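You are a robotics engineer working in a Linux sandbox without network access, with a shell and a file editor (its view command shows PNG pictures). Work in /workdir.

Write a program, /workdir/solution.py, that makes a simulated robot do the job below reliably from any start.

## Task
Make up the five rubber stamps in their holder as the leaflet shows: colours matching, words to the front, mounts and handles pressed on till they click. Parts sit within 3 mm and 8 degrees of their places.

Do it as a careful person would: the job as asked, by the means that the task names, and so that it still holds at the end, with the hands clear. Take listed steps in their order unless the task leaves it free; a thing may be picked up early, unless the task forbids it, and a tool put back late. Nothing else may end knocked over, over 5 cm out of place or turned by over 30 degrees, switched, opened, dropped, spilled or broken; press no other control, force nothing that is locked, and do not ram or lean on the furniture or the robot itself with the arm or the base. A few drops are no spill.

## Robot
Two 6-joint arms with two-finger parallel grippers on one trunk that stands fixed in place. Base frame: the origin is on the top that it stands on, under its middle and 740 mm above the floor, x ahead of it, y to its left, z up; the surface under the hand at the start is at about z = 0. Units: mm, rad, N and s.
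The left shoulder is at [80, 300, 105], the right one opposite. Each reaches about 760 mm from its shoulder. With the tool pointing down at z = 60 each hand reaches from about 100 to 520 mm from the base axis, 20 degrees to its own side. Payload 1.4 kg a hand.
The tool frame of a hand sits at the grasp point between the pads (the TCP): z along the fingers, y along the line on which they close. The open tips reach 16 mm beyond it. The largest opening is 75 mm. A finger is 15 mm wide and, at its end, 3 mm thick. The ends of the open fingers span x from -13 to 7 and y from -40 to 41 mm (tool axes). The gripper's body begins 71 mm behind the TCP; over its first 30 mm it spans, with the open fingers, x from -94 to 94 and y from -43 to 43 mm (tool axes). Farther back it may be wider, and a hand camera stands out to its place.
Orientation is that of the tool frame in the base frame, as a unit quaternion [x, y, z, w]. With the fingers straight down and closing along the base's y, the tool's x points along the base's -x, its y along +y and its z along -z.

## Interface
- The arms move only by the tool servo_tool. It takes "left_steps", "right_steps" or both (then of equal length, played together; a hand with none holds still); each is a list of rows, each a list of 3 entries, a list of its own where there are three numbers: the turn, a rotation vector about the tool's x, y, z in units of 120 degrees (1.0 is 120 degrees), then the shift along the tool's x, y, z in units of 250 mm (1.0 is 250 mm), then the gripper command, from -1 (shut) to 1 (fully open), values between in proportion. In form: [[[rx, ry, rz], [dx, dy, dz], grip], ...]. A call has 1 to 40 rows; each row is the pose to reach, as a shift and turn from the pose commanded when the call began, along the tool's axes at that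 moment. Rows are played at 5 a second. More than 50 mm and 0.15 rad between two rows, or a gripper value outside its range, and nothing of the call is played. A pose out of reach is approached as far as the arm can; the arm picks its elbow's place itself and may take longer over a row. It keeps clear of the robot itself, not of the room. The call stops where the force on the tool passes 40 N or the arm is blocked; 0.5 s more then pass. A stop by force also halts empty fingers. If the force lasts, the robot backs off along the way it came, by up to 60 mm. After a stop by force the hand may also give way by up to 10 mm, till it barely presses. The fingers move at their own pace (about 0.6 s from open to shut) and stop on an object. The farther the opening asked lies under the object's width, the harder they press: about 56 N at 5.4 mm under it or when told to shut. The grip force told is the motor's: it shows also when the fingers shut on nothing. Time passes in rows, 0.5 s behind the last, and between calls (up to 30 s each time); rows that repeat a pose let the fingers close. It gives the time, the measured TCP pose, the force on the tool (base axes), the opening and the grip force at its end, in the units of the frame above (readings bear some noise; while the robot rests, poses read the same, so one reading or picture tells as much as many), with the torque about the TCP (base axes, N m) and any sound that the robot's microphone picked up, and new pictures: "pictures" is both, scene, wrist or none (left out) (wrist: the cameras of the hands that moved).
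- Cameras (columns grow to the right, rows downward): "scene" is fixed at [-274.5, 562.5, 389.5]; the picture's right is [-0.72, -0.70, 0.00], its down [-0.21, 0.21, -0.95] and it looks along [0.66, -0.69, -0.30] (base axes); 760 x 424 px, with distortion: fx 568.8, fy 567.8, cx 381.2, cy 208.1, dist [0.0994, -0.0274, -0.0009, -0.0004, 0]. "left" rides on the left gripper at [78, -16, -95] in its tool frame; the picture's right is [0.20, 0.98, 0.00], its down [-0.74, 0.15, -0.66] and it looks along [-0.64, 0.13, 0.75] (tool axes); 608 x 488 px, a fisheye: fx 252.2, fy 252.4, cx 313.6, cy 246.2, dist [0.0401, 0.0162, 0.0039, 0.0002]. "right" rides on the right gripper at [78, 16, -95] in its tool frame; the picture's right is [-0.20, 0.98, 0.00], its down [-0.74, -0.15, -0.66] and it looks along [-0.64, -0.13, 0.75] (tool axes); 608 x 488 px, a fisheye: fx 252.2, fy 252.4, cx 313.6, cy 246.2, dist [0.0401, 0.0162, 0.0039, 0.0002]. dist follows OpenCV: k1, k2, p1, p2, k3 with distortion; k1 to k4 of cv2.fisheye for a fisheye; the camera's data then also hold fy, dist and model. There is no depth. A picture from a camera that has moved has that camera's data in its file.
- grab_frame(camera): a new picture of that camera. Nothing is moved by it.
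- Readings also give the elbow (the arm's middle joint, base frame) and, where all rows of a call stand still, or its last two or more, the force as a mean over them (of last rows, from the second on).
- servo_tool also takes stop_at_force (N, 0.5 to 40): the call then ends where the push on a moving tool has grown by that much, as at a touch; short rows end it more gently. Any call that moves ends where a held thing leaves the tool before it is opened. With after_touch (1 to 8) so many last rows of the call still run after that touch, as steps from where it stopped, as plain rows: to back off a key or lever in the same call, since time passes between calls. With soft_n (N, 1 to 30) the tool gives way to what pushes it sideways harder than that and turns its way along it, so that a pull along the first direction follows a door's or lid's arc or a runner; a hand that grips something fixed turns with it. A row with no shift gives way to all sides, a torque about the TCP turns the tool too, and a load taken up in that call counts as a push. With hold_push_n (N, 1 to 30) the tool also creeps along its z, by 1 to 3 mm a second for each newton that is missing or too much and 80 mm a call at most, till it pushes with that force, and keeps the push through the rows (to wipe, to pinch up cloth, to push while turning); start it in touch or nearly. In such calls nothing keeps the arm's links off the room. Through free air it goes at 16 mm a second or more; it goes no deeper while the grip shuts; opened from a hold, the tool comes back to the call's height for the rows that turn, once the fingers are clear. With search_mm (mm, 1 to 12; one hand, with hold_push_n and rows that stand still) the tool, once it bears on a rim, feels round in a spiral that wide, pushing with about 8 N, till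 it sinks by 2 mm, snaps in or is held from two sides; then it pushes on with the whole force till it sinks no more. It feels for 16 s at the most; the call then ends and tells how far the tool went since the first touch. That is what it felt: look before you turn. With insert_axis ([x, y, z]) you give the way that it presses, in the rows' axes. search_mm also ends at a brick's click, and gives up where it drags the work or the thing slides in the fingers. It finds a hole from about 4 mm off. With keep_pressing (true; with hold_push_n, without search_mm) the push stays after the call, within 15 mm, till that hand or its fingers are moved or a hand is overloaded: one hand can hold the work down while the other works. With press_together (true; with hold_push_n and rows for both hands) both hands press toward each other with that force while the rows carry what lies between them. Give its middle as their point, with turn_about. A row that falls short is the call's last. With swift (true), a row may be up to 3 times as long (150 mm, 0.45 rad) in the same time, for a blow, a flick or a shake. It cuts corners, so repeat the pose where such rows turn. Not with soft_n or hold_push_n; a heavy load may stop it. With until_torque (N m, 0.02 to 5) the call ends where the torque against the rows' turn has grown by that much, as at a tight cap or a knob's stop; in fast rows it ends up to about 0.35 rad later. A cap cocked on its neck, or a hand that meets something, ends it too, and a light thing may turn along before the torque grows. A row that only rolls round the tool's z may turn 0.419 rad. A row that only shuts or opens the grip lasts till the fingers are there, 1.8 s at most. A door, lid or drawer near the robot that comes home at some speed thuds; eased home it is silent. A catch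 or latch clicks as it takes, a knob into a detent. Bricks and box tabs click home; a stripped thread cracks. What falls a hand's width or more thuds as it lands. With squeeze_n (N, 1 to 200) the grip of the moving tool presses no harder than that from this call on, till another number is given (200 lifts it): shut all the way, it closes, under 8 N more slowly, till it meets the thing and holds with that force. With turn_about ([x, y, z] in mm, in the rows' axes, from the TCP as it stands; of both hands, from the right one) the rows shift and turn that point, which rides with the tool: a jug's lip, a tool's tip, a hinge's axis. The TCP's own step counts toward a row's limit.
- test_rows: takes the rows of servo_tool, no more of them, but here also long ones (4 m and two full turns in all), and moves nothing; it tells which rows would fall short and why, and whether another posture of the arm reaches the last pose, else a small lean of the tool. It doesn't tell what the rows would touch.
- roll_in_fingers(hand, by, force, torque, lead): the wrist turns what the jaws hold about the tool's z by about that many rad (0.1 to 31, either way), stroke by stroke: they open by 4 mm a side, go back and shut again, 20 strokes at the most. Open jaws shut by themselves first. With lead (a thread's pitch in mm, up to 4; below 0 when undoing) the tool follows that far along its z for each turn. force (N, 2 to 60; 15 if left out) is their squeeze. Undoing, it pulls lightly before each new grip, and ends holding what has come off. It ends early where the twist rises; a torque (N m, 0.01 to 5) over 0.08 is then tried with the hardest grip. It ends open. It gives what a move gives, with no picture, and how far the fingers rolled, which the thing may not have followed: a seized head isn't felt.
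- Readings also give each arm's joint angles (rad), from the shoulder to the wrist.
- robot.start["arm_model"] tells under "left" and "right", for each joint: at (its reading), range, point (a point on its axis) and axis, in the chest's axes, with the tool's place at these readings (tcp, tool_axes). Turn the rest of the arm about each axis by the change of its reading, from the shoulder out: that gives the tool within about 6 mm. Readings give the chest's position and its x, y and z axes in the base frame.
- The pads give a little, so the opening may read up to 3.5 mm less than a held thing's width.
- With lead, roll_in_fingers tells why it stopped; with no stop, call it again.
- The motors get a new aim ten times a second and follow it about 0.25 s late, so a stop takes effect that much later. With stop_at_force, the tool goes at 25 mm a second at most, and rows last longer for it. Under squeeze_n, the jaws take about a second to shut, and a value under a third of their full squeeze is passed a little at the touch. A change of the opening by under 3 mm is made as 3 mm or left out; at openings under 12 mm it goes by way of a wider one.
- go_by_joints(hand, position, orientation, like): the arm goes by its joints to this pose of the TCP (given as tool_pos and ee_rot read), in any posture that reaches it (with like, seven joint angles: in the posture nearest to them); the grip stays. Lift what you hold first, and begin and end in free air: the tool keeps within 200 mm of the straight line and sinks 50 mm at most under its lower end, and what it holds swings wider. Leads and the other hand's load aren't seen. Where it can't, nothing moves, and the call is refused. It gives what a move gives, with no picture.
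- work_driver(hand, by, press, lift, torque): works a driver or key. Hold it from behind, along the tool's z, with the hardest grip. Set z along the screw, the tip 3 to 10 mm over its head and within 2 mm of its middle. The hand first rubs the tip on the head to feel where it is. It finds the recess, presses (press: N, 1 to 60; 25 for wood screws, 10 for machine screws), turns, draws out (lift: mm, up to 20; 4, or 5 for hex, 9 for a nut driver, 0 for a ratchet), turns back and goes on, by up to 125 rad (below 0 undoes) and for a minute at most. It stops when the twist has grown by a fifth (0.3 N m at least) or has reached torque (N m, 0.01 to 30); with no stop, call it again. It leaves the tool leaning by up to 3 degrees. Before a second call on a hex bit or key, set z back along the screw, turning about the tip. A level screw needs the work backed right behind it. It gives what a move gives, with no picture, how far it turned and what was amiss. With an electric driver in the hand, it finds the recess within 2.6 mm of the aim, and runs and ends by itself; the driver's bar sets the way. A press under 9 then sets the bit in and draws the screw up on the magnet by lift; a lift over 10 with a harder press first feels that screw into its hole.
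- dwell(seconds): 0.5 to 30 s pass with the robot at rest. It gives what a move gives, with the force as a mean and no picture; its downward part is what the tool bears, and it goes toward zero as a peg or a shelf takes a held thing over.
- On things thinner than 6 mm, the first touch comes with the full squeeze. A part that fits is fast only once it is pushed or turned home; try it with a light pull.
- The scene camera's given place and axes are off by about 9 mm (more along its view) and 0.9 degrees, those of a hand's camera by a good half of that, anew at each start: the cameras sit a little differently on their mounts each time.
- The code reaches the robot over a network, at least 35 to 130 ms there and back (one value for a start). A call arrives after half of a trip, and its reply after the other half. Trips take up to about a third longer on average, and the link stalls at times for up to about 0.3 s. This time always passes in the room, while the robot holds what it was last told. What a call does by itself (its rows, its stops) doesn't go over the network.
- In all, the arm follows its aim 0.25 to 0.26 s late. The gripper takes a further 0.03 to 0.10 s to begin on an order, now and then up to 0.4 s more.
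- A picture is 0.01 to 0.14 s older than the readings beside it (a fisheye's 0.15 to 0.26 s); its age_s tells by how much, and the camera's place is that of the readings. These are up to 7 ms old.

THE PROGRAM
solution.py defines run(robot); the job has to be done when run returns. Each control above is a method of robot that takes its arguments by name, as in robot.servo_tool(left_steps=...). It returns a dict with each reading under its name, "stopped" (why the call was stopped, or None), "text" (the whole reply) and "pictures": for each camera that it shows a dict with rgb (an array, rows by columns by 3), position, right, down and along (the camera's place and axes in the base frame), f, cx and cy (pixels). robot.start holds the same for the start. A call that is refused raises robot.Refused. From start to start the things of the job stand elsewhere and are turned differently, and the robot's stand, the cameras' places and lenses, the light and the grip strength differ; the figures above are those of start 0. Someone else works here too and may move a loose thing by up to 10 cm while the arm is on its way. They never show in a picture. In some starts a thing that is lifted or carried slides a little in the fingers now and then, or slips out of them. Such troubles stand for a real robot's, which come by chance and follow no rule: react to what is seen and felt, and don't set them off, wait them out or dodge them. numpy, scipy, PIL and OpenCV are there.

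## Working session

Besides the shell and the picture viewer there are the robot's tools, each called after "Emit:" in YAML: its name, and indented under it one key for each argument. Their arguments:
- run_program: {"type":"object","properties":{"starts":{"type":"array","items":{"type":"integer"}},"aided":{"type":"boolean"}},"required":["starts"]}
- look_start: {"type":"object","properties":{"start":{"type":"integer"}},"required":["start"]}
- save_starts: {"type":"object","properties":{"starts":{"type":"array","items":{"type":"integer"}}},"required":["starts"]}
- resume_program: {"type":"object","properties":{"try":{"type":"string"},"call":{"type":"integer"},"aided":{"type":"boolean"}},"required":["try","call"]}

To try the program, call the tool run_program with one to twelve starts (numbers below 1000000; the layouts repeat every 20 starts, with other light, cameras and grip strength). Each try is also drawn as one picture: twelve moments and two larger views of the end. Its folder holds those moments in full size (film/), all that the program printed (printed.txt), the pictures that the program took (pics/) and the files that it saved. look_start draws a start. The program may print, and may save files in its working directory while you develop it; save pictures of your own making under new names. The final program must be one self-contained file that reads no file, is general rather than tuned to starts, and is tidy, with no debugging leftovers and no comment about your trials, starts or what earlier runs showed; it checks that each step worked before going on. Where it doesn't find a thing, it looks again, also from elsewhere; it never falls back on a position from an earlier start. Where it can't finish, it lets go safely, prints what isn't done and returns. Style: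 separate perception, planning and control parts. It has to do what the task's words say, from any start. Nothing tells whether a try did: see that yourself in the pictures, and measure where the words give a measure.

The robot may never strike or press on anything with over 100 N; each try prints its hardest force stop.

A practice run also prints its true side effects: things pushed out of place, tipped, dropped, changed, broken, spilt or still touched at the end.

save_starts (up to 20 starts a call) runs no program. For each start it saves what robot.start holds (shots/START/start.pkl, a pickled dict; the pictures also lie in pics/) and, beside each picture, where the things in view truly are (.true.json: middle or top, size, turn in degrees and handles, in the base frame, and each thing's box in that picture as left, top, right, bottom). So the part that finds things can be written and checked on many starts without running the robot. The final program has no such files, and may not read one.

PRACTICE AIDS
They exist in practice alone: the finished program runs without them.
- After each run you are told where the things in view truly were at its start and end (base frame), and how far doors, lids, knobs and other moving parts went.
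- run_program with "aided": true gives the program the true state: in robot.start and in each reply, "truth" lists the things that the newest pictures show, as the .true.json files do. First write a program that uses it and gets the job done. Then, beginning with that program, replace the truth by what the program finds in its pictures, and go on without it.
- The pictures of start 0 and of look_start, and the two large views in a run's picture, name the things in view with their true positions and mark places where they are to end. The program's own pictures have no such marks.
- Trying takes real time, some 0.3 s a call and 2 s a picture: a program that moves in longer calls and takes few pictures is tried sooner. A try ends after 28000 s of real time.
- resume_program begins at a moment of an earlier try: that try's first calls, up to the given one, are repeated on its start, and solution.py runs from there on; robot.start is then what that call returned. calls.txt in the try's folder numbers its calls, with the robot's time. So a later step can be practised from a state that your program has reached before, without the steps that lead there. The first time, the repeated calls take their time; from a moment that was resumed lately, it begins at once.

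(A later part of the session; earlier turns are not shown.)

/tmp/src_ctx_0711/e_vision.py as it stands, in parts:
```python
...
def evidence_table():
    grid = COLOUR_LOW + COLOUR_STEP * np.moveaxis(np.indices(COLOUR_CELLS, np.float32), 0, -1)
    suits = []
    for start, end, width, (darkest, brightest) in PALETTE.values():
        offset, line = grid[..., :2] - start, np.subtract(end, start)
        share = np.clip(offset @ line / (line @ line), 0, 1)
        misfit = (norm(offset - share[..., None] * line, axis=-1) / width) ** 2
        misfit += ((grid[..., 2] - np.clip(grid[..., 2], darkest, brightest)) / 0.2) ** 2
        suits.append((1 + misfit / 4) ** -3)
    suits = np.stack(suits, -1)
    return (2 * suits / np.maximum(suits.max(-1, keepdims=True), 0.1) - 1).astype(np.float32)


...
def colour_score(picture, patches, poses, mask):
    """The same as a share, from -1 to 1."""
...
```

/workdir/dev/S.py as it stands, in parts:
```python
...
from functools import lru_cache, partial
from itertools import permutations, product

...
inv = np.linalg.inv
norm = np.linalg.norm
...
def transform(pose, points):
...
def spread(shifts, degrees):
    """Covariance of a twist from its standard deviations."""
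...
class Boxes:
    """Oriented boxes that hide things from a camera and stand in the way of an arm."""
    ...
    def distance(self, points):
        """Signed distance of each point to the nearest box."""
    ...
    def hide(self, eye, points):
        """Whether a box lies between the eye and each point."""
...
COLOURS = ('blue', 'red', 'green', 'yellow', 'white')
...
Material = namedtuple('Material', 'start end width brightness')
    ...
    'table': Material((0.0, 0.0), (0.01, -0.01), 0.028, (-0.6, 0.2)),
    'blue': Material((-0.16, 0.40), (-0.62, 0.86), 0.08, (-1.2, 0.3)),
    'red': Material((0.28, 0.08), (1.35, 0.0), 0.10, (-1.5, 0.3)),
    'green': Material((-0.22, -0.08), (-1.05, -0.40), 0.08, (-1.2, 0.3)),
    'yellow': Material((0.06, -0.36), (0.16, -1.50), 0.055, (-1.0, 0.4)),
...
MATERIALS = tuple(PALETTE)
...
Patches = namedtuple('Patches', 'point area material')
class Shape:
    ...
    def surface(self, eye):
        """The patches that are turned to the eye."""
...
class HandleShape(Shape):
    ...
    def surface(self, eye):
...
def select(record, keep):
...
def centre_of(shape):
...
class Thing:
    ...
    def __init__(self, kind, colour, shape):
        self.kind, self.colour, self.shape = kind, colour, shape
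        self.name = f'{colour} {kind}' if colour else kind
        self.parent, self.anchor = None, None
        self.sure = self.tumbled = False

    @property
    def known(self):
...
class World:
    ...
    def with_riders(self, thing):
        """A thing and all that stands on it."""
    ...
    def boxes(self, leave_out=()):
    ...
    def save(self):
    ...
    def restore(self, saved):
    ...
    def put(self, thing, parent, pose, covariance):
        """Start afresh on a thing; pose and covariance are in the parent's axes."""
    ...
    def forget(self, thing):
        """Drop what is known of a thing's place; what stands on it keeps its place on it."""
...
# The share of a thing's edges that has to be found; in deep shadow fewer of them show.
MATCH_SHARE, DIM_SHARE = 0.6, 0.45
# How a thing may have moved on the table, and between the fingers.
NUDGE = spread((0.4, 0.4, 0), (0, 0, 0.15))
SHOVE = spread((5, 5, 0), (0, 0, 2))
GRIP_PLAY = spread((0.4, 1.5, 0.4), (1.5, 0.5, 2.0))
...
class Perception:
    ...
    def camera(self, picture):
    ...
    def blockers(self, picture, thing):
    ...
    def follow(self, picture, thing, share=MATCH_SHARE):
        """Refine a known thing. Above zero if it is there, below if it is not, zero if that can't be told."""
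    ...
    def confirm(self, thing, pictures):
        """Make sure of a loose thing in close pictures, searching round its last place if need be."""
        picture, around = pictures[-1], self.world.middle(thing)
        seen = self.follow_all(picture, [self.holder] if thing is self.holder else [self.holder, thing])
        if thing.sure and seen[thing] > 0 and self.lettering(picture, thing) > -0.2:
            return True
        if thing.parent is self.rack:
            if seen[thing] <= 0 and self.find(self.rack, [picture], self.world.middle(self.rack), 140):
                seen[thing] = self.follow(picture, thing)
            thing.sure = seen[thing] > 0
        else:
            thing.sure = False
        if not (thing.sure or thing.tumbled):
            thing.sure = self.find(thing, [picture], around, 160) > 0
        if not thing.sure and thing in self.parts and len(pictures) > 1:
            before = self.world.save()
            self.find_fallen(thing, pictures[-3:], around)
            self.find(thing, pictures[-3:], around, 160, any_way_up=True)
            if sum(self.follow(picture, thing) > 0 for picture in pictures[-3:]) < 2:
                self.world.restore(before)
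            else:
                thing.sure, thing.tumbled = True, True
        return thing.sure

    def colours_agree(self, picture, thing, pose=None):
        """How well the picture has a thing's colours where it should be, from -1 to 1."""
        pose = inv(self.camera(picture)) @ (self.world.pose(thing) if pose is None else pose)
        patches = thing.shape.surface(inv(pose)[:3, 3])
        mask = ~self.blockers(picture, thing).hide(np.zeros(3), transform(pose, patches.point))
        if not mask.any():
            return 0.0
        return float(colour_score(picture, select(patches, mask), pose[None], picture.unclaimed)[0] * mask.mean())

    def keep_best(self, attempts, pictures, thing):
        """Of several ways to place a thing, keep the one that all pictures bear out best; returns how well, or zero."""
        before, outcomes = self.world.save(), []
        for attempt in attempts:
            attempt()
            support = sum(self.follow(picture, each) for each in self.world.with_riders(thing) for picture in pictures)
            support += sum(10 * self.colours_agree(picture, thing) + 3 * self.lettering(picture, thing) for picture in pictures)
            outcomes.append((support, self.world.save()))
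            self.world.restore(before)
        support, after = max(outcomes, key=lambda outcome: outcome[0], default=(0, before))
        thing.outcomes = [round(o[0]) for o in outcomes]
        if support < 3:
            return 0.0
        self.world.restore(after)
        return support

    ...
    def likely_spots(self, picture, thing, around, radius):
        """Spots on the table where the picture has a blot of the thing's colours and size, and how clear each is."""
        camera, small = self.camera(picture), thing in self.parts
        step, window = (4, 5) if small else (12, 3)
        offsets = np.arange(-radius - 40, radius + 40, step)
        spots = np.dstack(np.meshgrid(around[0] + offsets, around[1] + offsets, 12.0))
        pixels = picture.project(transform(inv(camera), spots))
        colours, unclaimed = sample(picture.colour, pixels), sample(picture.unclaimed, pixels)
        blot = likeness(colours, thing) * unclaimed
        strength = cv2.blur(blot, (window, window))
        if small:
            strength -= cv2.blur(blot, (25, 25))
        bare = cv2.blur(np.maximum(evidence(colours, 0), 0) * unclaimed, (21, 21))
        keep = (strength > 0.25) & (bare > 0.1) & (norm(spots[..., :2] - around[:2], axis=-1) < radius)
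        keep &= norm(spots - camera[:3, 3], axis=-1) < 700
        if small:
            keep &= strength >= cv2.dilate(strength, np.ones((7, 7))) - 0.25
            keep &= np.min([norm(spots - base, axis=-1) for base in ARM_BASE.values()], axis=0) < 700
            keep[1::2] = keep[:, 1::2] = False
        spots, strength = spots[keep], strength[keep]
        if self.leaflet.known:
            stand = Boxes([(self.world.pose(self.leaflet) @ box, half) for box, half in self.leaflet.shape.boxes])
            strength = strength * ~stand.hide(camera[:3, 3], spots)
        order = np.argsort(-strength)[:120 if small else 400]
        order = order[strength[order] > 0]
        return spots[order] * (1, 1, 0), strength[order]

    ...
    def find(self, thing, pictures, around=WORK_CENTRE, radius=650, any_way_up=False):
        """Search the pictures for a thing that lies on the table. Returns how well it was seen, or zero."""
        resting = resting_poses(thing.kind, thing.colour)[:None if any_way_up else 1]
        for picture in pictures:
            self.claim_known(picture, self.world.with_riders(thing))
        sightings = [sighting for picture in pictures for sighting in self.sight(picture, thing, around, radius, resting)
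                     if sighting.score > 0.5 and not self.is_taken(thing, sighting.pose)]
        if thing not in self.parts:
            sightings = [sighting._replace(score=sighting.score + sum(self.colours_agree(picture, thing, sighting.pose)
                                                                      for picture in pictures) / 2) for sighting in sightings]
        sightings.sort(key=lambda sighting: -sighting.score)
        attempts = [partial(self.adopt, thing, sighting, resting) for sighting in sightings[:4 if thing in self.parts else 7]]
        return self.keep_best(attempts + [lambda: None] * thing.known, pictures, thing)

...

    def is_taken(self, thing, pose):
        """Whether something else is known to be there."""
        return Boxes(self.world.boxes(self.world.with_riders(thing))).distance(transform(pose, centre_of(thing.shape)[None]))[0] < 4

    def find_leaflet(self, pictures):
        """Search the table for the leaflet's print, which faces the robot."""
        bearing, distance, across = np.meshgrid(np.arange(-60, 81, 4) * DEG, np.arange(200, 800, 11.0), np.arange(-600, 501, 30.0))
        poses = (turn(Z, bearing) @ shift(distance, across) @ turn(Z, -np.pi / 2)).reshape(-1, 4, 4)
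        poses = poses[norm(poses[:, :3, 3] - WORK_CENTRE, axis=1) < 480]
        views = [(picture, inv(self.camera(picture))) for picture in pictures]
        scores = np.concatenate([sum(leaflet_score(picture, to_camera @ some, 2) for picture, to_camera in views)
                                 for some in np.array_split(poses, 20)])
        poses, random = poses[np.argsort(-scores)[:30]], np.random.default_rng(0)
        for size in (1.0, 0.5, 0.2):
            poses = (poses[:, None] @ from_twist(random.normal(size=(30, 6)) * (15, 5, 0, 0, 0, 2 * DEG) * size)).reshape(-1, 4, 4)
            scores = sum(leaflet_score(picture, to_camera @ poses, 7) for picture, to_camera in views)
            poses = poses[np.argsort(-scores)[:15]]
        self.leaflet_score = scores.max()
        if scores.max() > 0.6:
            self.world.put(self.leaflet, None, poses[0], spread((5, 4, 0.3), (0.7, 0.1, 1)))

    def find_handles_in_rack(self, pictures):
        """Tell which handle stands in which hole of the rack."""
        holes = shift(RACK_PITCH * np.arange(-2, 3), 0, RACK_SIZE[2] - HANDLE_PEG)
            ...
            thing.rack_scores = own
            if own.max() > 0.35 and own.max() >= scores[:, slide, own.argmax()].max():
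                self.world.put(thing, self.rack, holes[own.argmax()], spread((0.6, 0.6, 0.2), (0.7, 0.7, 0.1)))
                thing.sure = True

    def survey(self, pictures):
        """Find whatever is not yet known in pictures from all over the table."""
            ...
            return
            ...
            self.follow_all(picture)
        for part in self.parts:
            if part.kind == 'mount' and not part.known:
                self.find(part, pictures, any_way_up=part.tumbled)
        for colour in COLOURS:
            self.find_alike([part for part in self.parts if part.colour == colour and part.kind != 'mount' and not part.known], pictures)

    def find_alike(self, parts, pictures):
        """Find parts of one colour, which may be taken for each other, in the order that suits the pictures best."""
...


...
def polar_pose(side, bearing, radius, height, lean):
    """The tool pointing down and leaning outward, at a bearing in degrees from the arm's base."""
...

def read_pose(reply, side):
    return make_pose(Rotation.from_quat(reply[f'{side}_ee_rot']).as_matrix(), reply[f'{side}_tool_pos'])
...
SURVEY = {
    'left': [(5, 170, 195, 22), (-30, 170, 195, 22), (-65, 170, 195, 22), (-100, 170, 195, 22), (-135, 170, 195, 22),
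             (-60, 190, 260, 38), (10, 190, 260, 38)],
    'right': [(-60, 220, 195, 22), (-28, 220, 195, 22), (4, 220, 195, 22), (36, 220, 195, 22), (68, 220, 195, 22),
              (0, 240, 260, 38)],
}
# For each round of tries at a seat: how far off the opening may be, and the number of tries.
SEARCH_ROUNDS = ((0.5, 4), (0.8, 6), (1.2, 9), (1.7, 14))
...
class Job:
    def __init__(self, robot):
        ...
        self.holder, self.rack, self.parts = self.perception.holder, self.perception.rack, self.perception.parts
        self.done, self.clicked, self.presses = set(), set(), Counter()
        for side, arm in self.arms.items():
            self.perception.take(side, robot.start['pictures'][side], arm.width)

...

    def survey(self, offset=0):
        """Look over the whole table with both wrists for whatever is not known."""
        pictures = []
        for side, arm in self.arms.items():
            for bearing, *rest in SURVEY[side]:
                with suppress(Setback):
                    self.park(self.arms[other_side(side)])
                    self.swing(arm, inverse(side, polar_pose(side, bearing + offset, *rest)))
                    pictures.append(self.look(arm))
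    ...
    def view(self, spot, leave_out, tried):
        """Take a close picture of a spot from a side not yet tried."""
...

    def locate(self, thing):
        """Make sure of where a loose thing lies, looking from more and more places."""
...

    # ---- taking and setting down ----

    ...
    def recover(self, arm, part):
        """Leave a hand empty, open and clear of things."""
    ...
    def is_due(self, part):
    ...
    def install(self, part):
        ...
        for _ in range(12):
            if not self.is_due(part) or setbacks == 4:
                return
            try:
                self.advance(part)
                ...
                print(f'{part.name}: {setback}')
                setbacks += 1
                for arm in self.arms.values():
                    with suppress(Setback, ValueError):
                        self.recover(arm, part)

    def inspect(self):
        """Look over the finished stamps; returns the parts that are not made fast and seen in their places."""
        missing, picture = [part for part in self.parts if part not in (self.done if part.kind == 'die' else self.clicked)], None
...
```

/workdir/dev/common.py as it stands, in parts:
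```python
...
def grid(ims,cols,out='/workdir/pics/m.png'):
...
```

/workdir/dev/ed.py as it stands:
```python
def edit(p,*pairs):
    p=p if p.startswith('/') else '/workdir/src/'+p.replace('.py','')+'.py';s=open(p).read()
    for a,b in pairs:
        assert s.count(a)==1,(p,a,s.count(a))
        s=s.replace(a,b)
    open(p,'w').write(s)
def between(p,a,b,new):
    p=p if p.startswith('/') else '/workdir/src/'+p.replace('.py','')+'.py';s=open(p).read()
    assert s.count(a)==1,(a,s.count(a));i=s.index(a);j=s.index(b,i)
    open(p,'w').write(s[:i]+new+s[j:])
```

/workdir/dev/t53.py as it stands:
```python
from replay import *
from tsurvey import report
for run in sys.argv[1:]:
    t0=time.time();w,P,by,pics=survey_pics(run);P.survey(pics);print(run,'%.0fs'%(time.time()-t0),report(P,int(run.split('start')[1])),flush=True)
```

View /workdir/pics/m.png

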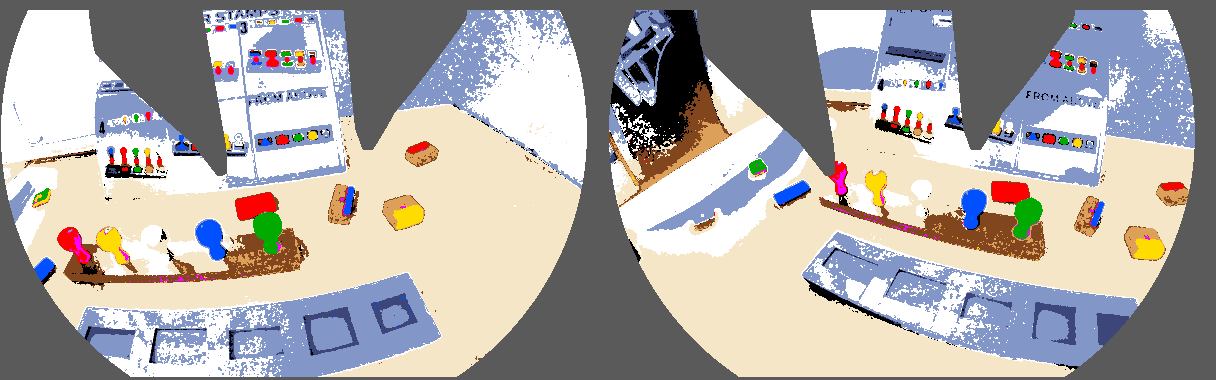

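```bash
cd /workdir/dev; export OMP_NUM_THREADS=1; sed -n 1,13p ../src/e_vision.py; python - <<'E'
from ed import *
edit('e_vision',("        misfit = (norm(offset - share[..., None] * line, axis=-1) / width) ** 2\n",
"        misfit = (norm(offset - share[..., None] * line, axis=-1) / width / (1 + 0.7 * share * (line @ line))) ** 2\n"))
edit('b_shapes',("'blue': Material((-0.16, 0.40), (-0.62, 0.86), 0.08, (-1.2, 0.3))","'blue': Material((-0.16, 0.40), (-0.62, 0.86), 0.08, (-1.5, 0.3))"),
("0.10, (-1.5, 0.3))","0.10, (-1.9, 0.3))"),("(-1.05, -0.40), 0.08, (-1.2, 0.3))","(-1.05, -0.40), 0.08, (-1.5, 0.3))"))
edit('d_world',("        self.sure = self.tumbled = False\n","        self.sure = self.tumbled = False\n        self.refuted = ()\n"))
edit('f_perception',
('''        if not (thing.sure or thing.tumbled):
            thing.sure = self.find(thing, [picture], around, 160) > 0
''','''        if not (thing.sure or thing.tumbled):
            thing.sure = self.find(thing, [picture], around, 160) > 0 and self.bears_out(picture, thing)
'''),
("            if sum(self.follow(picture, thing) > 0 for picture in pictures[-3:]) < 2:\n","            if sum(self.bears_out(picture, thing) for picture in pictures[-3:]) < 2:\n"),
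('''    def colours_agree(self''','''    def bears_out(self, picture, thing):
        """Whether a close picture shows a thing's edges, and not another part's colour in place of its own."""
        agreement = self.colours_agree(picture, thing)
        if thing in self.parts and agreement < max(self.colours_agree(picture, thing, repainted=colour) for colour in COLOURS[:4]) - 0.25:
            return False
        return self.follow(picture, thing, DIM_SHARE if agreement > 0.3 else MATCH_SHARE) > 0

    def doubt(self, thing):
        """Forget where a thing is, and also whatever it may have been mixed up with."""
        for other in self.parts:
            if not other.sure and (other.colour == thing.colour or other.kind == thing.kind == 'mount'):
                self.world.forget(other)
        self.world.forget(thing)
        if thing.kind == 'handle':
            self.world.forget(self.rack)

    def colours_agree(self'''),
)
between('f_perception','    def colours_agree(self','    def keep_best(','''    def colours_agree(self, picture, thing, pose=None, repainted=None):
        """How well the picture has a thing's colours where it should be, from -1 to 1. A mount's label counts double."""
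        pose = inv(self.camera(picture)) @ (self.world.pose(thing) if pose is None else pose)
        point, area, material = thing.shape.surface(inv(pose)[:3, 3])
        if thing in self.parts:
            own = material == MATERIALS.index(thing.colour)
            area, material = area * (1 + own[:, None]), np.where(own, MATERIALS.index(repainted or thing.colour), material)
        mask = ~self.blockers(picture, thing).hide(np.zeros(3), transform(pose, point))
        if not mask.any():
            return 0.0
        return float(colour_score(picture, select(Patches(point, area, material), mask), pose[None], picture.unclaimed)[0] * mask.mean())

''')
between('f_perception','    def is_taken(self','    def find_leaflet(','''    def is_ruled_out(self, thing, pose):
        """Whether something else is known to be there, or the thing is known not to be."""
        middle = transform(pose, centre_of(thing.shape)[None])
        return (Boxes(self.world.boxes(self.world.with_riders(thing))).distance(middle)[0] < 4
                or any(norm(middle - spot) < 25 for spot in thing.refuted))

''')
edit('f_perception',("not self.is_taken(thing, sighting.pose)]","not self.is_ruled_out(thing, sighting.pose)]"),
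("        keep &= norm(spots - camera[:3, 3], axis=-1) < 700\n","        keep &= (norm(spots - camera[:3, 3], axis=-1) < 700) & (spots[..., 0] > TABLE_REAR)\n"),
('''            if own.max() > 0.35 and own.max() >= scores[:, slide, own.argmax()].max():
                self.world.put(thing, self.rack, holes[own.argmax()], spread((0.6, 0.6, 0.2), (0.7, 0.7, 0.1)))
''','''            hole = holes[own.argmax()]
            if own.max() >= max(0.2, scores[:, slide, own.argmax()].max()) and not self.is_ruled_out(thing, self.world.pose(self.rack) @ hole):
                self.world.put(thing, self.rack, hole, spread((0.6, 0.6, 0.2), (0.7, 0.7, 0.1)))
'''),
('''        for part in self.parts:
            if part.kind == 'mount' and not part.known:
                self.find(part, pictures, any_way_up=part.tumbled)
''','''        self.find_clearest_first([part for part in self.parts if part.kind == 'mount' and not part.known], pictures)
'''),
('''    def find_alike(self''','''    def find_clearest_first(self, parts, pictures):
        """Find parts that differ in little but their labels; the one that a place suits best gets it."""
        before, supports = self.world.save(), {}
        for part in parts:
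            supports[part] = self.find(part, pictures, any_way_up=part.tumbled)
            self.world.restore(before)
        for part in sorted(parts, key=supports.get, reverse=True):
            self.find(part, pictures, any_way_up=part.tumbled)

    def find_alike(self'''),
("MATCH_SHARE, DIM_SHARE = 0.6, 0.45\n","MATCH_SHARE, DIM_SHARE = 0.6, 0.45\n# Nothing is looked for farther behind the robot than this.\nTABLE_REAR = -220.0\n"))
between('i_job','    def locate(self','    # ---- taking and','''    def look_closely(self, thing):
        """Whether a thing is made out from near by, from one side or another."""
        tried, pictures = [], []
        for _ in range(4):
            with suppress(Setback):
                pictures.append(self.view(self.world.middle(thing), self.world.with_riders(thing), tried))
                if self.perception.confirm(thing, pictures):
                    return True
        return False

    def locate(self, thing):
        """Make sure of where a loose thing lies; where it is not, the whole table is looked over anew."""
        for _ in range(3):
            if not thing.known:
                self.survey()
            if thing.known:
                spot = self.world.middle(thing)
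                if self.look_closely(thing):
                    return
            thing.refuted = (*thing.refuted, spot) if thing.known else ()
            self.perception.doubt(thing)
        raise NotFound(f'the {thing.name} is not to be found')

''')
edit('i_job',("    def survey(self, offset=0):\n        \"\"\"Look over the whole table with both wrists for whatever is not known.\"\"\"\n        pictures = []\n",
"    def survey(self):\n        \"\"\"Look over the whole table with both wrists for whatever is not known, from other places each time.\"\"\"\n        pictures, (offset, outward, up) = [], next(self.survey_changes)\n"),
("            for bearing, *rest in SURVEY[side]:","            for bearing, radius, height, lean in SURVEY[side]:"),
("polar_pose(side, bearing + offset, *rest)))","polar_pose(side, bearing + offset, radius + outward, height + up, lean)))"),
("# For each round of tries at a seat","# How these views change from one look over the table to the next: in bearing, radius and height.\nSURVEY_CHANGES = ((0, 0, 0), (-16, 70, 0), (11, 110, -20), (-26, -20, 30), (-6, 150, 0))\n# For each round of tries at a seat"),
("        self.done, self.clicked, self.presses = set(), set(), Counter()\n","        self.done, self.clicked, self.presses = set(), set(), Counter()\n        self.survey_changes = cycle(SURVEY_CHANGES)\n"),
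("                setbacks += 1\n","                setbacks += 1\n"),
('''            if not self.is_due(part) or setbacks == 4:
                return
''','''            if not self.is_due(part) or setbacks >= 4:
                return
'''),
("                setbacks += 1\n","                setbacks += 4 if isinstance(setback, NotFound) else 1\n"),
('''                        self.recover(arm, part)
''','''                        self.recover(arm, part)
                if setbacks == 3 and not (part.sure or part.tumbled):
                    self.perception.doubt(part)
'''))
edit('h_control',('''def read_pose(''','''class NotFound(Setback):
    """A thing was looked for everywhere in vain."""


def read_pose('''))
edit('a_geometry',("from itertools import permutations, product","from itertools import cycle, permutations, product"))
E
python build.py; R=$(cd ../runs; ls -d 023_* 024_* | while read r; do [ -f $r/looks.pkl ] && echo $r; done); echo $R; A=$(echo "$R" | awk 'NR%2'); B=$(echo "$R" | awk 'NR%2==0'); (timeout 560 python t53.py $A > /tmp/a.txt 2>&1 & timeout 560 python t53.py $B > /tmp/b.txt 2>&1; wait); cat /tmp/a.txt /tmp/b.txt | sed 's/leaflet [0-9.]* \[[^]]*\] -*[0-9]*//' | cut -c1-330
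```

```text
# ======================================================================================
# Perception: fitting a shape to a picture
# ======================================================================================

COLOUR_AXES = np.array([(1, -1, 0), (0, -1, 1), (1 / 3, 1 / 3, 1 / 3)], np.float32).T
COLOUR_LOW, COLOUR_STEP = np.array([-1.1, -1.4, -1.6]), np.array([0.016, 0.02, 0.15])
COLOUR_CELLS = np.array([145, 120, 18])
SWELLING = 0.4
WORK_CENTRE = np.array([320.0, -150, 0])

Fit = namedtuple('Fit', 'pose rows values matched seen detail')


023_start10 023_start12 023_start13 023_start15 023_start16 023_start17 023_start2 023_start3 023_start4 023_start5 023_start6 023_start9 024_start42 024_start44 024_start46 024_start49 024_start51 024_start53 024_start54 024_start57
023_start10 70s ; yellow die [57, 58, 63, 60] d3 a-89
023_start13 82s ; red die [60, 64, 67, 0] d6 a-1; white die [42, 42, 73, 33] d1059 a-123
023_start16 71s ; blue die [106, 110, 113, -26] d9 a-3; yellow die [148, 141, 115, 115] d6 a-0
023_start2 2s holder MISSING [-2, -13, -42, -30]; rack MISSING ; NO LEAFLET; blue die MISSING ; red die MISSING ; green die MISSING ; yellow die MISSING ; white die MISSING ; blue mount MISSING ; red mount MISSING ; green mount MISSING ; yellow mount MISSING ; white mount MISSING ; blue handle MISSING ; red handle MISSING ; gree
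023_start4 73s ; blue die [108, 128, 136, 102] d5 a-0
023_start6 79s 
024_start42 72s 
024_start46 71s ; blue die [160, 161, 160, 158] d6 a0
023_start12 72s ; white die [53, 24, 13, 15] d5 a89
023_start15 82s rack [178, 177, 177, 179, 177, 117, 109] d8 a-1; ; white die [22, -41, 28, 16] d888 a122; blue mount MISSING [-34, -24, -11, -81]; blue handle  d8 a0; red handle  d9 a0; green handle  d7 a0; yellow handle  d9 a0; white handle  d8 a0
023_start17 86s 
023_start3 73s ; blue die [149, 148, 146, 148] d9 a-0
023_start5 78s ; red die [106, 104, 104, 91] d6 a-0
023_start9 70s ; blue die [135, 135, 135, 135] d5 a1; red die [146, 147, 148, 146] d8 a0; green die [183, 180, 180, 183] d10 a-1; yellow die [70, 52, 68, 60] d11 a0
024_start44 68s ; blue die [109, 112, 8, 105] d6 a-0; yellow die [100, 99, 88, 92] d4 a-90
```

```bash
cd /workdir; for r in 023_start13 023_start15 023_start2 023_start12 023_start10; do echo $r; head -1 runs/$r/log.txt | cut -c1-330; ls runs/$r/v*.jpg | wc -l; done; cd dev; export OMP_NUM_THREADS=1; (timeout 300 python t53.py 024_start51 024_start53 > /tmp/a.txt 2>&1 & timeout 300 python t53.py 024_start49 024_start54 024_start57 > /tmp/b.txt 2>&1; wait); cat /tmp/a.txt /tmp/b.txt | sed 's/leaflet [0-9.]* \[[^]]*\] -*[0-9]*//' | cut -c1-330; cat t54.py
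```

```text
023_start13
12
023_start15
survey leaflet 2.40 [499.  89.] -45; white die [22, 21, -39, -11] d10 a92; blue mount [40, 65, 40, -9] d129 a103; yellow mount MISSING [-12] [('left', [-0.2, -0.1, 0.3, -1.2, 0.4, -0.3]), ('right', [-0.3, 0.2, -0.1, -2.3, -1.6, 0.5])] {'left': 8, 'right': 7}
125
023_start2
7
023_start12
survey leaflet 2.23 [489. 111.] -43; white die [42, 28, 1, 20] d7 a89 [('left', [-0.2, 0.0, 0.3, -1.0, -0.7, -1.9]), ('right', [-0.2, 0.2, -0.0, 1.8, -1.1, 0.1])] {'left': 7, 'right': 7}
112
023_start10
survey leaflet 2.96 [ 639. -117.] -89; yellow die [44, 53, 52, 58] d4 a87 [('left', [-1.0, 0.1, 0.3, -3.9, -1.3, 1.8]), ('right', [0.6, -0.1, 0.0, -0.9, 2.6, 1.7])] {'left': 8, 'right': 7}
165
024_start51 75s ; yellow die [49, 49, 48, 47] d13 a179; green mount [65, 66, 64, 65] d6 a-2
024_start53 78s ; white die [30, 29, -42, -30] d5 a-1
024_start49 75s ; red die [137, 130, 130, 127] d6 a0; green die [178, 177, 177, 178] d8 a-0; yellow die [50, 70, 68, 67] d8 a0
024_start54 85s holder [-190, 355, 354, -157, -72, 359, 4] d13 a-1; rack [205, 204, 13, 69, 58, 106, 206] d14 a-0; ; blue die [143, 140, 144, 135] d6 a-0; red die [151, 153, 155, 156] d8 a0; green die [63, 58, 59, 4] d10 a2; white die [148, 148, 148, 156] d10 a0; blue mount [97, 96, 96, 97] d14 a-1; red mount [153, 143, 154, 151
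024_start57 83s ; white die [155, 150, 149, 151] d5 a0
from replay import *
from tsurvey import report
run=sys.argv[1];name=sys.argv[2];start=int(run.split('start')[1]);w,P,by,pics=survey_pics(run);tr=truth(start)
f0=P.find
def find(thing,pictures,*a,**k):
    if thing.name==name:
        for p in pictures: P.claim_known(p,[thing])
        for p in pictures:
            for s in P.sight(p,thing,WORK_CENTRE,650,resting_poses(thing.kind,thing.colour)[:1]):
                print(pics.index(p),'%.2f'%s.score,s.pose[:2,3].round(),'%.0f'%(heading(s.pose)/DEG),np.array([P.colours_agree(q,thing,s.pose) for q in pictures]).round(1))
        print(tr.get(name),tr.get('lying'));f0(thing,pictures,*a,**k);print(thing.outcomes);sys.exit()
    return f0(thing,pictures,*a,**k)
P.find=find;P.survey(pics)
```

```bash
cd /workdir/dev; export OMP_NUM_THREADS=1; (python t54.py 023_start15 'white die' | cut -c1-150 > /tmp/a.txt 2>&1; python t54.py 023_start15 'blue mount' | cut -c1-150 >> /tmp/a.txt 2>&1) & python -m cProfile -s cumtime t53.py 024_start49 | head -45 | cut -c1-150 > /tmp/b.txt; wait; cat /tmp/a.txt /tmp/b.txt; python - <<'E'
from common import *
ims=[cv2.resize(cv2.imread('/workdir/runs/023_start15/v%03d.jpg'%i),None,fx=.5,fy=.5,interpolation=cv2.INTER_AREA) for i in (2,3,7,8,9,12)]
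grid(ims,2)
E
```

```text
0 1.24 [299. 166.] 136 [0.6 0.6 0.7 0.  0.  0.7 0.  0.  0.  0.  0.5 0.5 0. ]
0 1.22 [385. 266.] -133 [0.7 0.7 0.7 0.  0.  0.5 0.7 0.  0.  0.  0.  0.  0. ]
0 0.98 [310. 188.] 46 [0.5 0.5 0.5 0.  0.  0.5 0.1 0.  0.  0.  0.  0.1 0. ]
0 0.96 [318. 149.] 136 [0.4 0.4 0.4 0.3 0.  0.4 0.  0.  0.  0.  0.5 0.5 0. ]
1 1.07 [385. 266.] -134 [0.7 0.7 0.7 0.  0.  0.5 0.7 0.  0.  0.  0.  0.  0. ]
1 1.21 [293. 171.] 135 [0.7 0.7 0.7 0.  0.  0.7 0.  0.  0.  0.  0.5 0.5 0. ]
1 1.00 [362. 236.] -78 [0.9 0.9 0.9 0.  0.  0.9 0.9 0.  0.  0.  0.  0.  0. ]
1 1.27 [328. 208.] 46 [0.9 0.8 0.8 0.  0.  0.8 0.8 0.  0.  0.  0.  0.  0. ]
2 1.26 [-17.  32.] -44 [ 0.   0.   0.9  0.9  0.9  0.   0.   0.   0.   0.   0.  -1.   0. ]
2 1.26 [21. 16.] -21 [ 0.   0.   0.9  0.9  0.9  0.1  0.   0.   0.   0.   0.  -0.3  0. ]
2 1.18 [14. 35.] 152 [ 0.   0.   0.9  0.9  0.9  0.   0.   0.   0.   0.   0.  -0.6  0. ]
2 0.99 [-202. -169.] -44 [ 0.   0.   0.6  0.  -0.9  0.   0.   0.   0.   0.   0.   0.   0. ]
3 1.18 [-17.  24.] 85 [ 0.   0.   0.8  0.9  0.9  0.   0.   0.   0.   0.   0.  -1.   0. ]
3 1.30 [28. 19.] -71 [0.  0.  0.9 0.9 0.9 0.3 0.  0.  0.  0.  0.  0.1 0. ]
3 1.21 [11. 36.] -23 [ 0.   0.   0.9  0.9  0.9  0.   0.   0.   0.   0.   0.  -0.7  0. ]
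3 0.92 [368.  99.] -44 [ 0.4  0.4  0.4  0.4  0.   0.4 -0.4  0.   0.   0.4  0.4  0.2  0. ]
4 1.13 [-189.  218.] 11 [ 0.   0.   0.   0.   0.7  0.   0.   0.   0.   0.   0.  -1.   0. ]
4 1.24 [-20.  14.] 16 [ 0.   0.   0.3  0.5  0.9  0.   0.   0.   0.   0.   0.  -1.   0. ]
4 1.31 [31. 13.] -76 [0.  0.  0.8 0.8 0.8 0.4 0.  0.  0.  0.  0.  0.1 0. ]
4 1.10 [-11.  23.] -85 [ 0.   0.   0.6  0.7  0.9  0.   0.   0.   0.   0.   0.  -1.   0. ]
5 1.33 [293. 172.] 136 [0.7 0.7 0.7 0.  0.  0.7 0.  0.  0.  0.  0.5 0.5 0. ]
5 1.19 [327. 207.] 46 [0.9 0.8 0.8 0.  0.  0.8 0.8 0.  0.  0.  0.  0.  0. ]
5 0.88 [311. 155.] 136 [0.4 0.4 0.4 0.1 0.  0.4 0.  0.  0.  0.  0.4 0.4 0. ]
5 0.88 [366. 101.] 136 [ 0.4  0.4  0.4  0.4  0.   0.4 -0.4  0.   0.   0.4  0.4  0.3  0. ]
6 1.18 [333. 210.] 46 [0.9 0.9 0.8 0.  0.  0.8 0.9 0.  0.  0.  0.  0.  0. ]
6 1.14 [392. 274.] 47 [0.6 0.6 0.6 0.  0.  0.2 0.6 0.  0.  0.  0.  0.  0. ]
6 1.27 [366. 246.] 46 [0.9 0.9 0.9 0.  0.  0.9 0.9 0.  0.  0.  0.  0.  0. ]
6 0.72 [400. 284.] -146 [0.4 0.4 0.4 0.  0.  0.  0.4 0.  0.  0.  0.  0.  0. ]
7 1.16 [ -96. -598.] 48 [ 0.   0.  -0.9 -0.9 -0.2 -0.9  0.   0.9  0.   0.   0.   0.   0. ]
7 1.23 [ 197. -691.] -72 [ 0.  -0.2  0.   0.7 -0.3  0.   0.   0.9 -0.2  0.   0.   0.   0. ]
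7 0.98 [ 193. -659.] 103 [ 0.  -0.2  0.   0.8 -0.1  0.   0.   0.6 -0.3  0.   0.   0.   0. ]
7 1.25 [ 197. -679.] 101 [ 0.  -0.1  0.   0.9 -0.1  0.1  0.   0.9 -0.2  0.   0.   0.   0. ]
8 1.17 [ 118. -505.] 24 [ 0.  -0.2 -0.1 -0.8 -0.7 -0.9  0.  -0.3  0.8  0.   0.   0.   0. ]
8 1.23 [ 208. -600.] 7 [ 0.   0.8  0.   0.5  0.6  0.7  0.  -0.9  0.9  0.   0.   0.   0. ]
8 1.22 [ 214. -655.] 7 [ 0.   0.8  0.   0.7  0.7  0.8  0.  -0.6  0.9  0.   0.   0.   0. ]
8 1.24 [ 341. -727.] -75 [ 0.  -0.4  0.3  0.   0.2 -0.3  0.   0.9  0.8  0.2  0.   0.  -0.1]
9 1.13 [371.  90.] 47 [ 0.3  0.3  0.4  0.4  0.   0.3 -0.4  0.   0.   0.6  0.5  0.1  0. ]
9 1.19 [ 365. -777.] 32 [ 0.  -0.1  0.4  0.   0.5 -0.1  0.   0.8  0.9  0.8  0.   0.   0.8]
9 1.28 [ 362. -754.] 111 [ 0.   0.1  0.5  0.   0.7 -0.1  0.   0.9  0.9  0.9  0.   0.   0.8]
9 1.05 [507. -55.] -57 [-0.   0.2  0.   0.2  0.   0.2 -0.2  0.   0.   0.6  0.7  0.7  0.7]
10 1.61 [128. 248.] -112 [0.  0.  0.  0.  0.  0.  0.  0.  0.  0.  0.8 0.2 0. ]
10 1.00 [367.  98.] -43 [ 0.5  0.5  0.5  0.5  0.   0.5 -0.3  0.   0.   0.5  0.5  0.2  0. ]
10 0.96 [300. 166.] -44 [0.5 0.5 0.5 0.  0.  0.5 0.  0.  0.  0.  0.4 0.4 0. ]
10 0.95 [415.  49.] -47 [ 0.4  0.4  0.4  0.3  0.   0.4 -0.4  0.   0.   0.4  0.5  0.4  0.3]
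11 1.31 [ -7. -33.] 106 [ 0.   0.  -1.  -1.  -1.  -0.9  0.   0.   0.   0.   0.   0.9  0. ]
11 1.16 [  6. 344.] 1 [0.  0.  0.  0.  0.  0.  0.  0.  0.  0.  0.  0.7 0. ]
11 0.91 [198. 296.] 80 [-0.9 -0.9 -0.1  0.   0.   0.   0.   0.   0.   0.  -0.9  0.9  0. ]
11 1.16 [  8. 324.] -179 [0.  0.  0.  0.  0.  0.  0.  0.  0.  0.  0.  0.7 0. ]
12 1.06 [ 572. -105.] -141 [ 0.1  0.3  0.   0.3  0.   0.3 -0.   0.   0.2  0.3  0.2  0.4  0.4]
12 0.87 [433.  33.] -45 [ 0.4  0.4  0.4  0.4  0.   0.4 -0.1  0.   0.   0.5  0.5  0.5  0.5]
12 1.31 [ 373. -792.] -161 [ 0.   0.1  0.4  0.   0.7 -0.1  0.   0.6  0.8  0.9  0.   0.   0.9]
12 1.28 [ 371. -783.] 108 [ 0.   0.2  0.5  0.   0.7 -0.1  0.   0.7  0.7  0.9  0.   0.   0.9]
[[ -0.42   0.91   0.   129.  ]
 [ -0.91  -0.42   0.   241.  ]
 [  0.     0.     1.     0.  ]
 [  0.     0.     0.     1.  ]] None
[18, -39, 34, 11]
2 0.83 [ -97. -240.] 160 [ 0.   0.   0.6 -0.6 -0.8  0.   0.   0.   0.   0.   0.   0.   0. ]
2 0.85 [ -84. -209.] 154 [ 0.   0.   0.5 -0.6 -1.   0.1  0.   0.   0.   0.   0.   0.   0. ]
2 0.75 [ -61. -162.] 149 [ 0.   0.   0.4 -0.4 -1.   0.2  0.   0.   0.   0.   0.   0.   0. ]
3 0.63 [ -54. -255.] 173 [ 0.   0.  -0.7  0.6 -0.5 -1.   0.   0.   0.   0.   0.   0.   0. ]
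3 0.65 [ -60. -278.] 173 [ 0.   0.  -0.8  0.6 -0.6 -1.   0.   0.   0.   0.   0.   0.   0. ]
3 1.00 [ -41. -206.] 164 [ 0.   0.  -0.5  0.5 -0.4 -0.9  0.   0.   0.   0.   0.   0.   0. ]
3 0.72 [ -29. -164.] 159 [ 0.   0.  -0.2  0.5 -0.2 -0.6  0.   0.   0.   0.   0.   0.   0. ]
4 0.87 [ -15. -224.] 170 [ 0.   0.  -1.  -0.3  0.4 -1.   0.   0.   0.   0.   0.   0.   0. ]
5 0.79 [-107. -220.] 157 [ 0.   0.   0.1 -1.  -0.6  0.6  0.   0.   0.   0.   0.   0.   0. ]
6 0.74 [449. -15.] -44 [-1.  -0.9 -0.6 -1.   0.  -1.   0.3  0.   0.  -0.7 -0.8 -0.8 -0.9]
6 0.79 [429.   4.] -45 [-1.  -1.  -0.9 -1.   0.  -1.   0.3  0.   0.  -0.8 -0.9 -0.8 -0.9]
6 0.20 [462. -16.] 136 [-1.  -1.  -0.8 -1.   0.  -1.  -0.1  0.   0.  -0.8 -0.8 -0.8 -0.9]
6 0.19 [441.   5.] 136 [-1.  -1.  -1.  -1.   0.  -1.  -0.1  0.   0.  -0.8 -0.9 -0.9 -0.9]
7 0.43 [ 478. -392.] -1 [ 0.  -0.6 -0.6 -0.5  0.  -0.6  0.  -0.1 -0.1 -0.1 -0.2  0.  -0.2]
7 0.60 [ 470. -383.] -180 [ 0.  -0.7 -0.6 -0.6  0.  -0.7  0.   0.  -0.1 -0.2 -0.3  0.  -0.3]
8 0.75 [ 582. -301.] 88 [-0.1 -0.   0.   0.1  0.   0.   0.   0.   0.2  0.1  0.1 -0.  -0. ]
8 0.77 [ 579. -302.] 87 [-0.1 -0.  -0.   0.1  0.   0.   0.   0.   0.1  0.   0.1 -0.  -0. ]
8 0.59 [ 591. -303.] 160 [-0.3  0.   0.   0.1  0.  -0.2  0.   0.   0.   0.  -0.   0.  -0.1]
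9 0.64 [ 583. -297.] 83 [-0.1  0.   0.   0.1  0.   0.1  0.   0.   0.1  0.1  0.1 -0.   0. ]
9 0.65 [ 594. -298.] 20 [-0.1  0.  -0.1  0.   0.   0.   0.   0.   0.   0.   0.1  0.  -0. ]
9 0.63 [ 590. -304.] 155 [-0.3  0.   0.   0.1  0.  -0.1  0.   0.   0.   0.   0.   0.  -0. ]
10 0.70 [ 588. -299.] 68 [-0.1  0.   0.1  0.1  0.   0.1  0.   0.   0.1  0.   0.1 -0.  -0. ]
10 0.63 [ 592. -301.] 13 [-0.   0.  -0.   0.1  0.   0.1  0.   0.  -0.1  0.   0.1  0.  -0.1]
10 0.39 [ 475. -389.] -16 [ 0.  -0.6 -0.6 -0.5  0.  -0.7  0.  -0.3 -0.2 -0.1 -0.1  0.  -0.2]
10 0.66 [ 592. -304.] 149 [-0.2  0.   0.   0.1  0.  -0.1  0.   0.   0.1  0.   0.1  0.  -0. ]
12 0.73 [ 587. -294.] 86 [-0.2  0.   0.   0.1  0.   0.   0.   0.   0.1  0.1  0.1 -0.1  0. ]
12 0.44 [ 592. -298.] 18 [-0.1  0.  -0.1  0.1  0.   0.1  0.   0.  -0.   0.   0.1  0.  -0. ]
12 0.48 [ 589. -302.] 137 [-0.3  0.   0.1  0.2  0.  -0.   0.   0.   0.  -0.   0.   0.  -0.1]
[[   0.95    0.33    0.    621.  ]
 [  -0.33    0.95    0.   -168.  ]
 [   0.      0.      1.      0.  ]
 [   0.      0.      0.      1.  ]] None
[-30, -23, -35, -16]
024_start49 104s leaflet 3.03 [ 567. -215.] -89; red die [137, 130, 130, 127] d6 a0; green die [178, 177, 177, 178] d8 a-0; yellow die [50, 70, 68, 67
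         53836503 function calls (46226794 primitive calls) in 104.503 seconds

   Ordered by: cumulative time

   ncalls  tottime  percall  cumtime  percall filename:lineno(function)
    416/1    0.006    0.000  104.679  104.679 {built-in method builtins.exec}
        1    0.000    0.000  104.679  104.679 t53.py:1(<module>)
        1    0.001    0.001  102.634  102.634 S.py:1412(survey)
       17    0.007    0.000   94.605    5.565 S.py:1298(find)
  227/187    0.005    0.000   60.263    0.322 {built-in method builtins.sum}
        1    0.000    0.000   49.928   49.928 S.py:1436(find_clearest_first)
      207    0.234    0.001   48.945    0.236 S.py:1246(sight)
       18    0.003    0.000   41.421    2.301 S.py:1194(keep_best)
233876/176820    0.062    0.000   34.168    0.000 {built-in method builtins.max}
      778    0.012    0.000   34.117    0.044 S.py:1264(<genexpr>)
      438    0.041    0.000   34.105    0.078 S.py:1269(examine)
101353/48298    1.257    0.000   32.387    0.001 S.py:592(frame)
        5    0.000    0.000   29.401    5.880 S.py:1445(find_alike)
       10    0.000    0.000   29.399    2.940 S.py:1450(<genexpr>)
      951    0.046    0.000   27.864    0.029 S.py:1038(follow)
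     9704    0.068    0.000   27.838    0.003 S.py:607(camera_frame)
      994    0.010    0.000   25.290    0.025 S.py:1199(<genexpr>)
      538    0.780    0.001   23.071    0.043 S.py:917(search_pose)
     6575    0.033    0.000   19.410    0.003 S.py:1015(camera)
     3036    0.256    0.000   16.667    0.005 S.py:1023(blockers)
   223158    1.355    0.000   16.483    0.000 S.py:510(then)
     1573    0.094    0.000   15.133    0.010 S.py:1182(colours_agree)
     1109    0.797    0.001   14.759    0.013 S.py:889(fit_edges)
   294457   13.618    0.000   13.618    0.000 {method 'reduce' of 'numpy.ufunc' objects}
     4027    0.035    0.000   13.222    0.003 S.py:833(colour_score)
     4027    1.075    0.000   13.187    0.003 S.py:824(colour_areas)
      994    0.011    0.000   12.294    0.012 S.py:1200(<genexpr>)
   226287    1.138    0.000   11.649    0.000 S.py:70(adjoint)
     6694    0.717    0.000   10.348    0.002 S.py:846(visible_edges)
      207    1.145    0.006    9.791    0.047 S.py:1219(likely_spots)
    19528    0.626    0.000    9.680    0.000 S.py:485(gravity_torques)
    35897    0.038    0.000    9.292    0.000 S.py:610(pose)
     2691    0.015    0.000    8.632    0.003 S.py:1021(<lambda>)
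    82287    0.549    0.000    8.554    0.000 S.py:580(varied)
     3363    0.418    0.000    8.265    0.002 S.py:644(boxes)
    17340    1.823    0.000    8.122    0.000 S.py:121(hide)
   226287    0.203    0.000    8.064    0.000 shape_base.py:780(block)
    19528    1.002    0.000    7.328    0.000 S.py:434(link_frames)
    33998    3.324    0.000    6.248    0.000 S.py:732(project)
```

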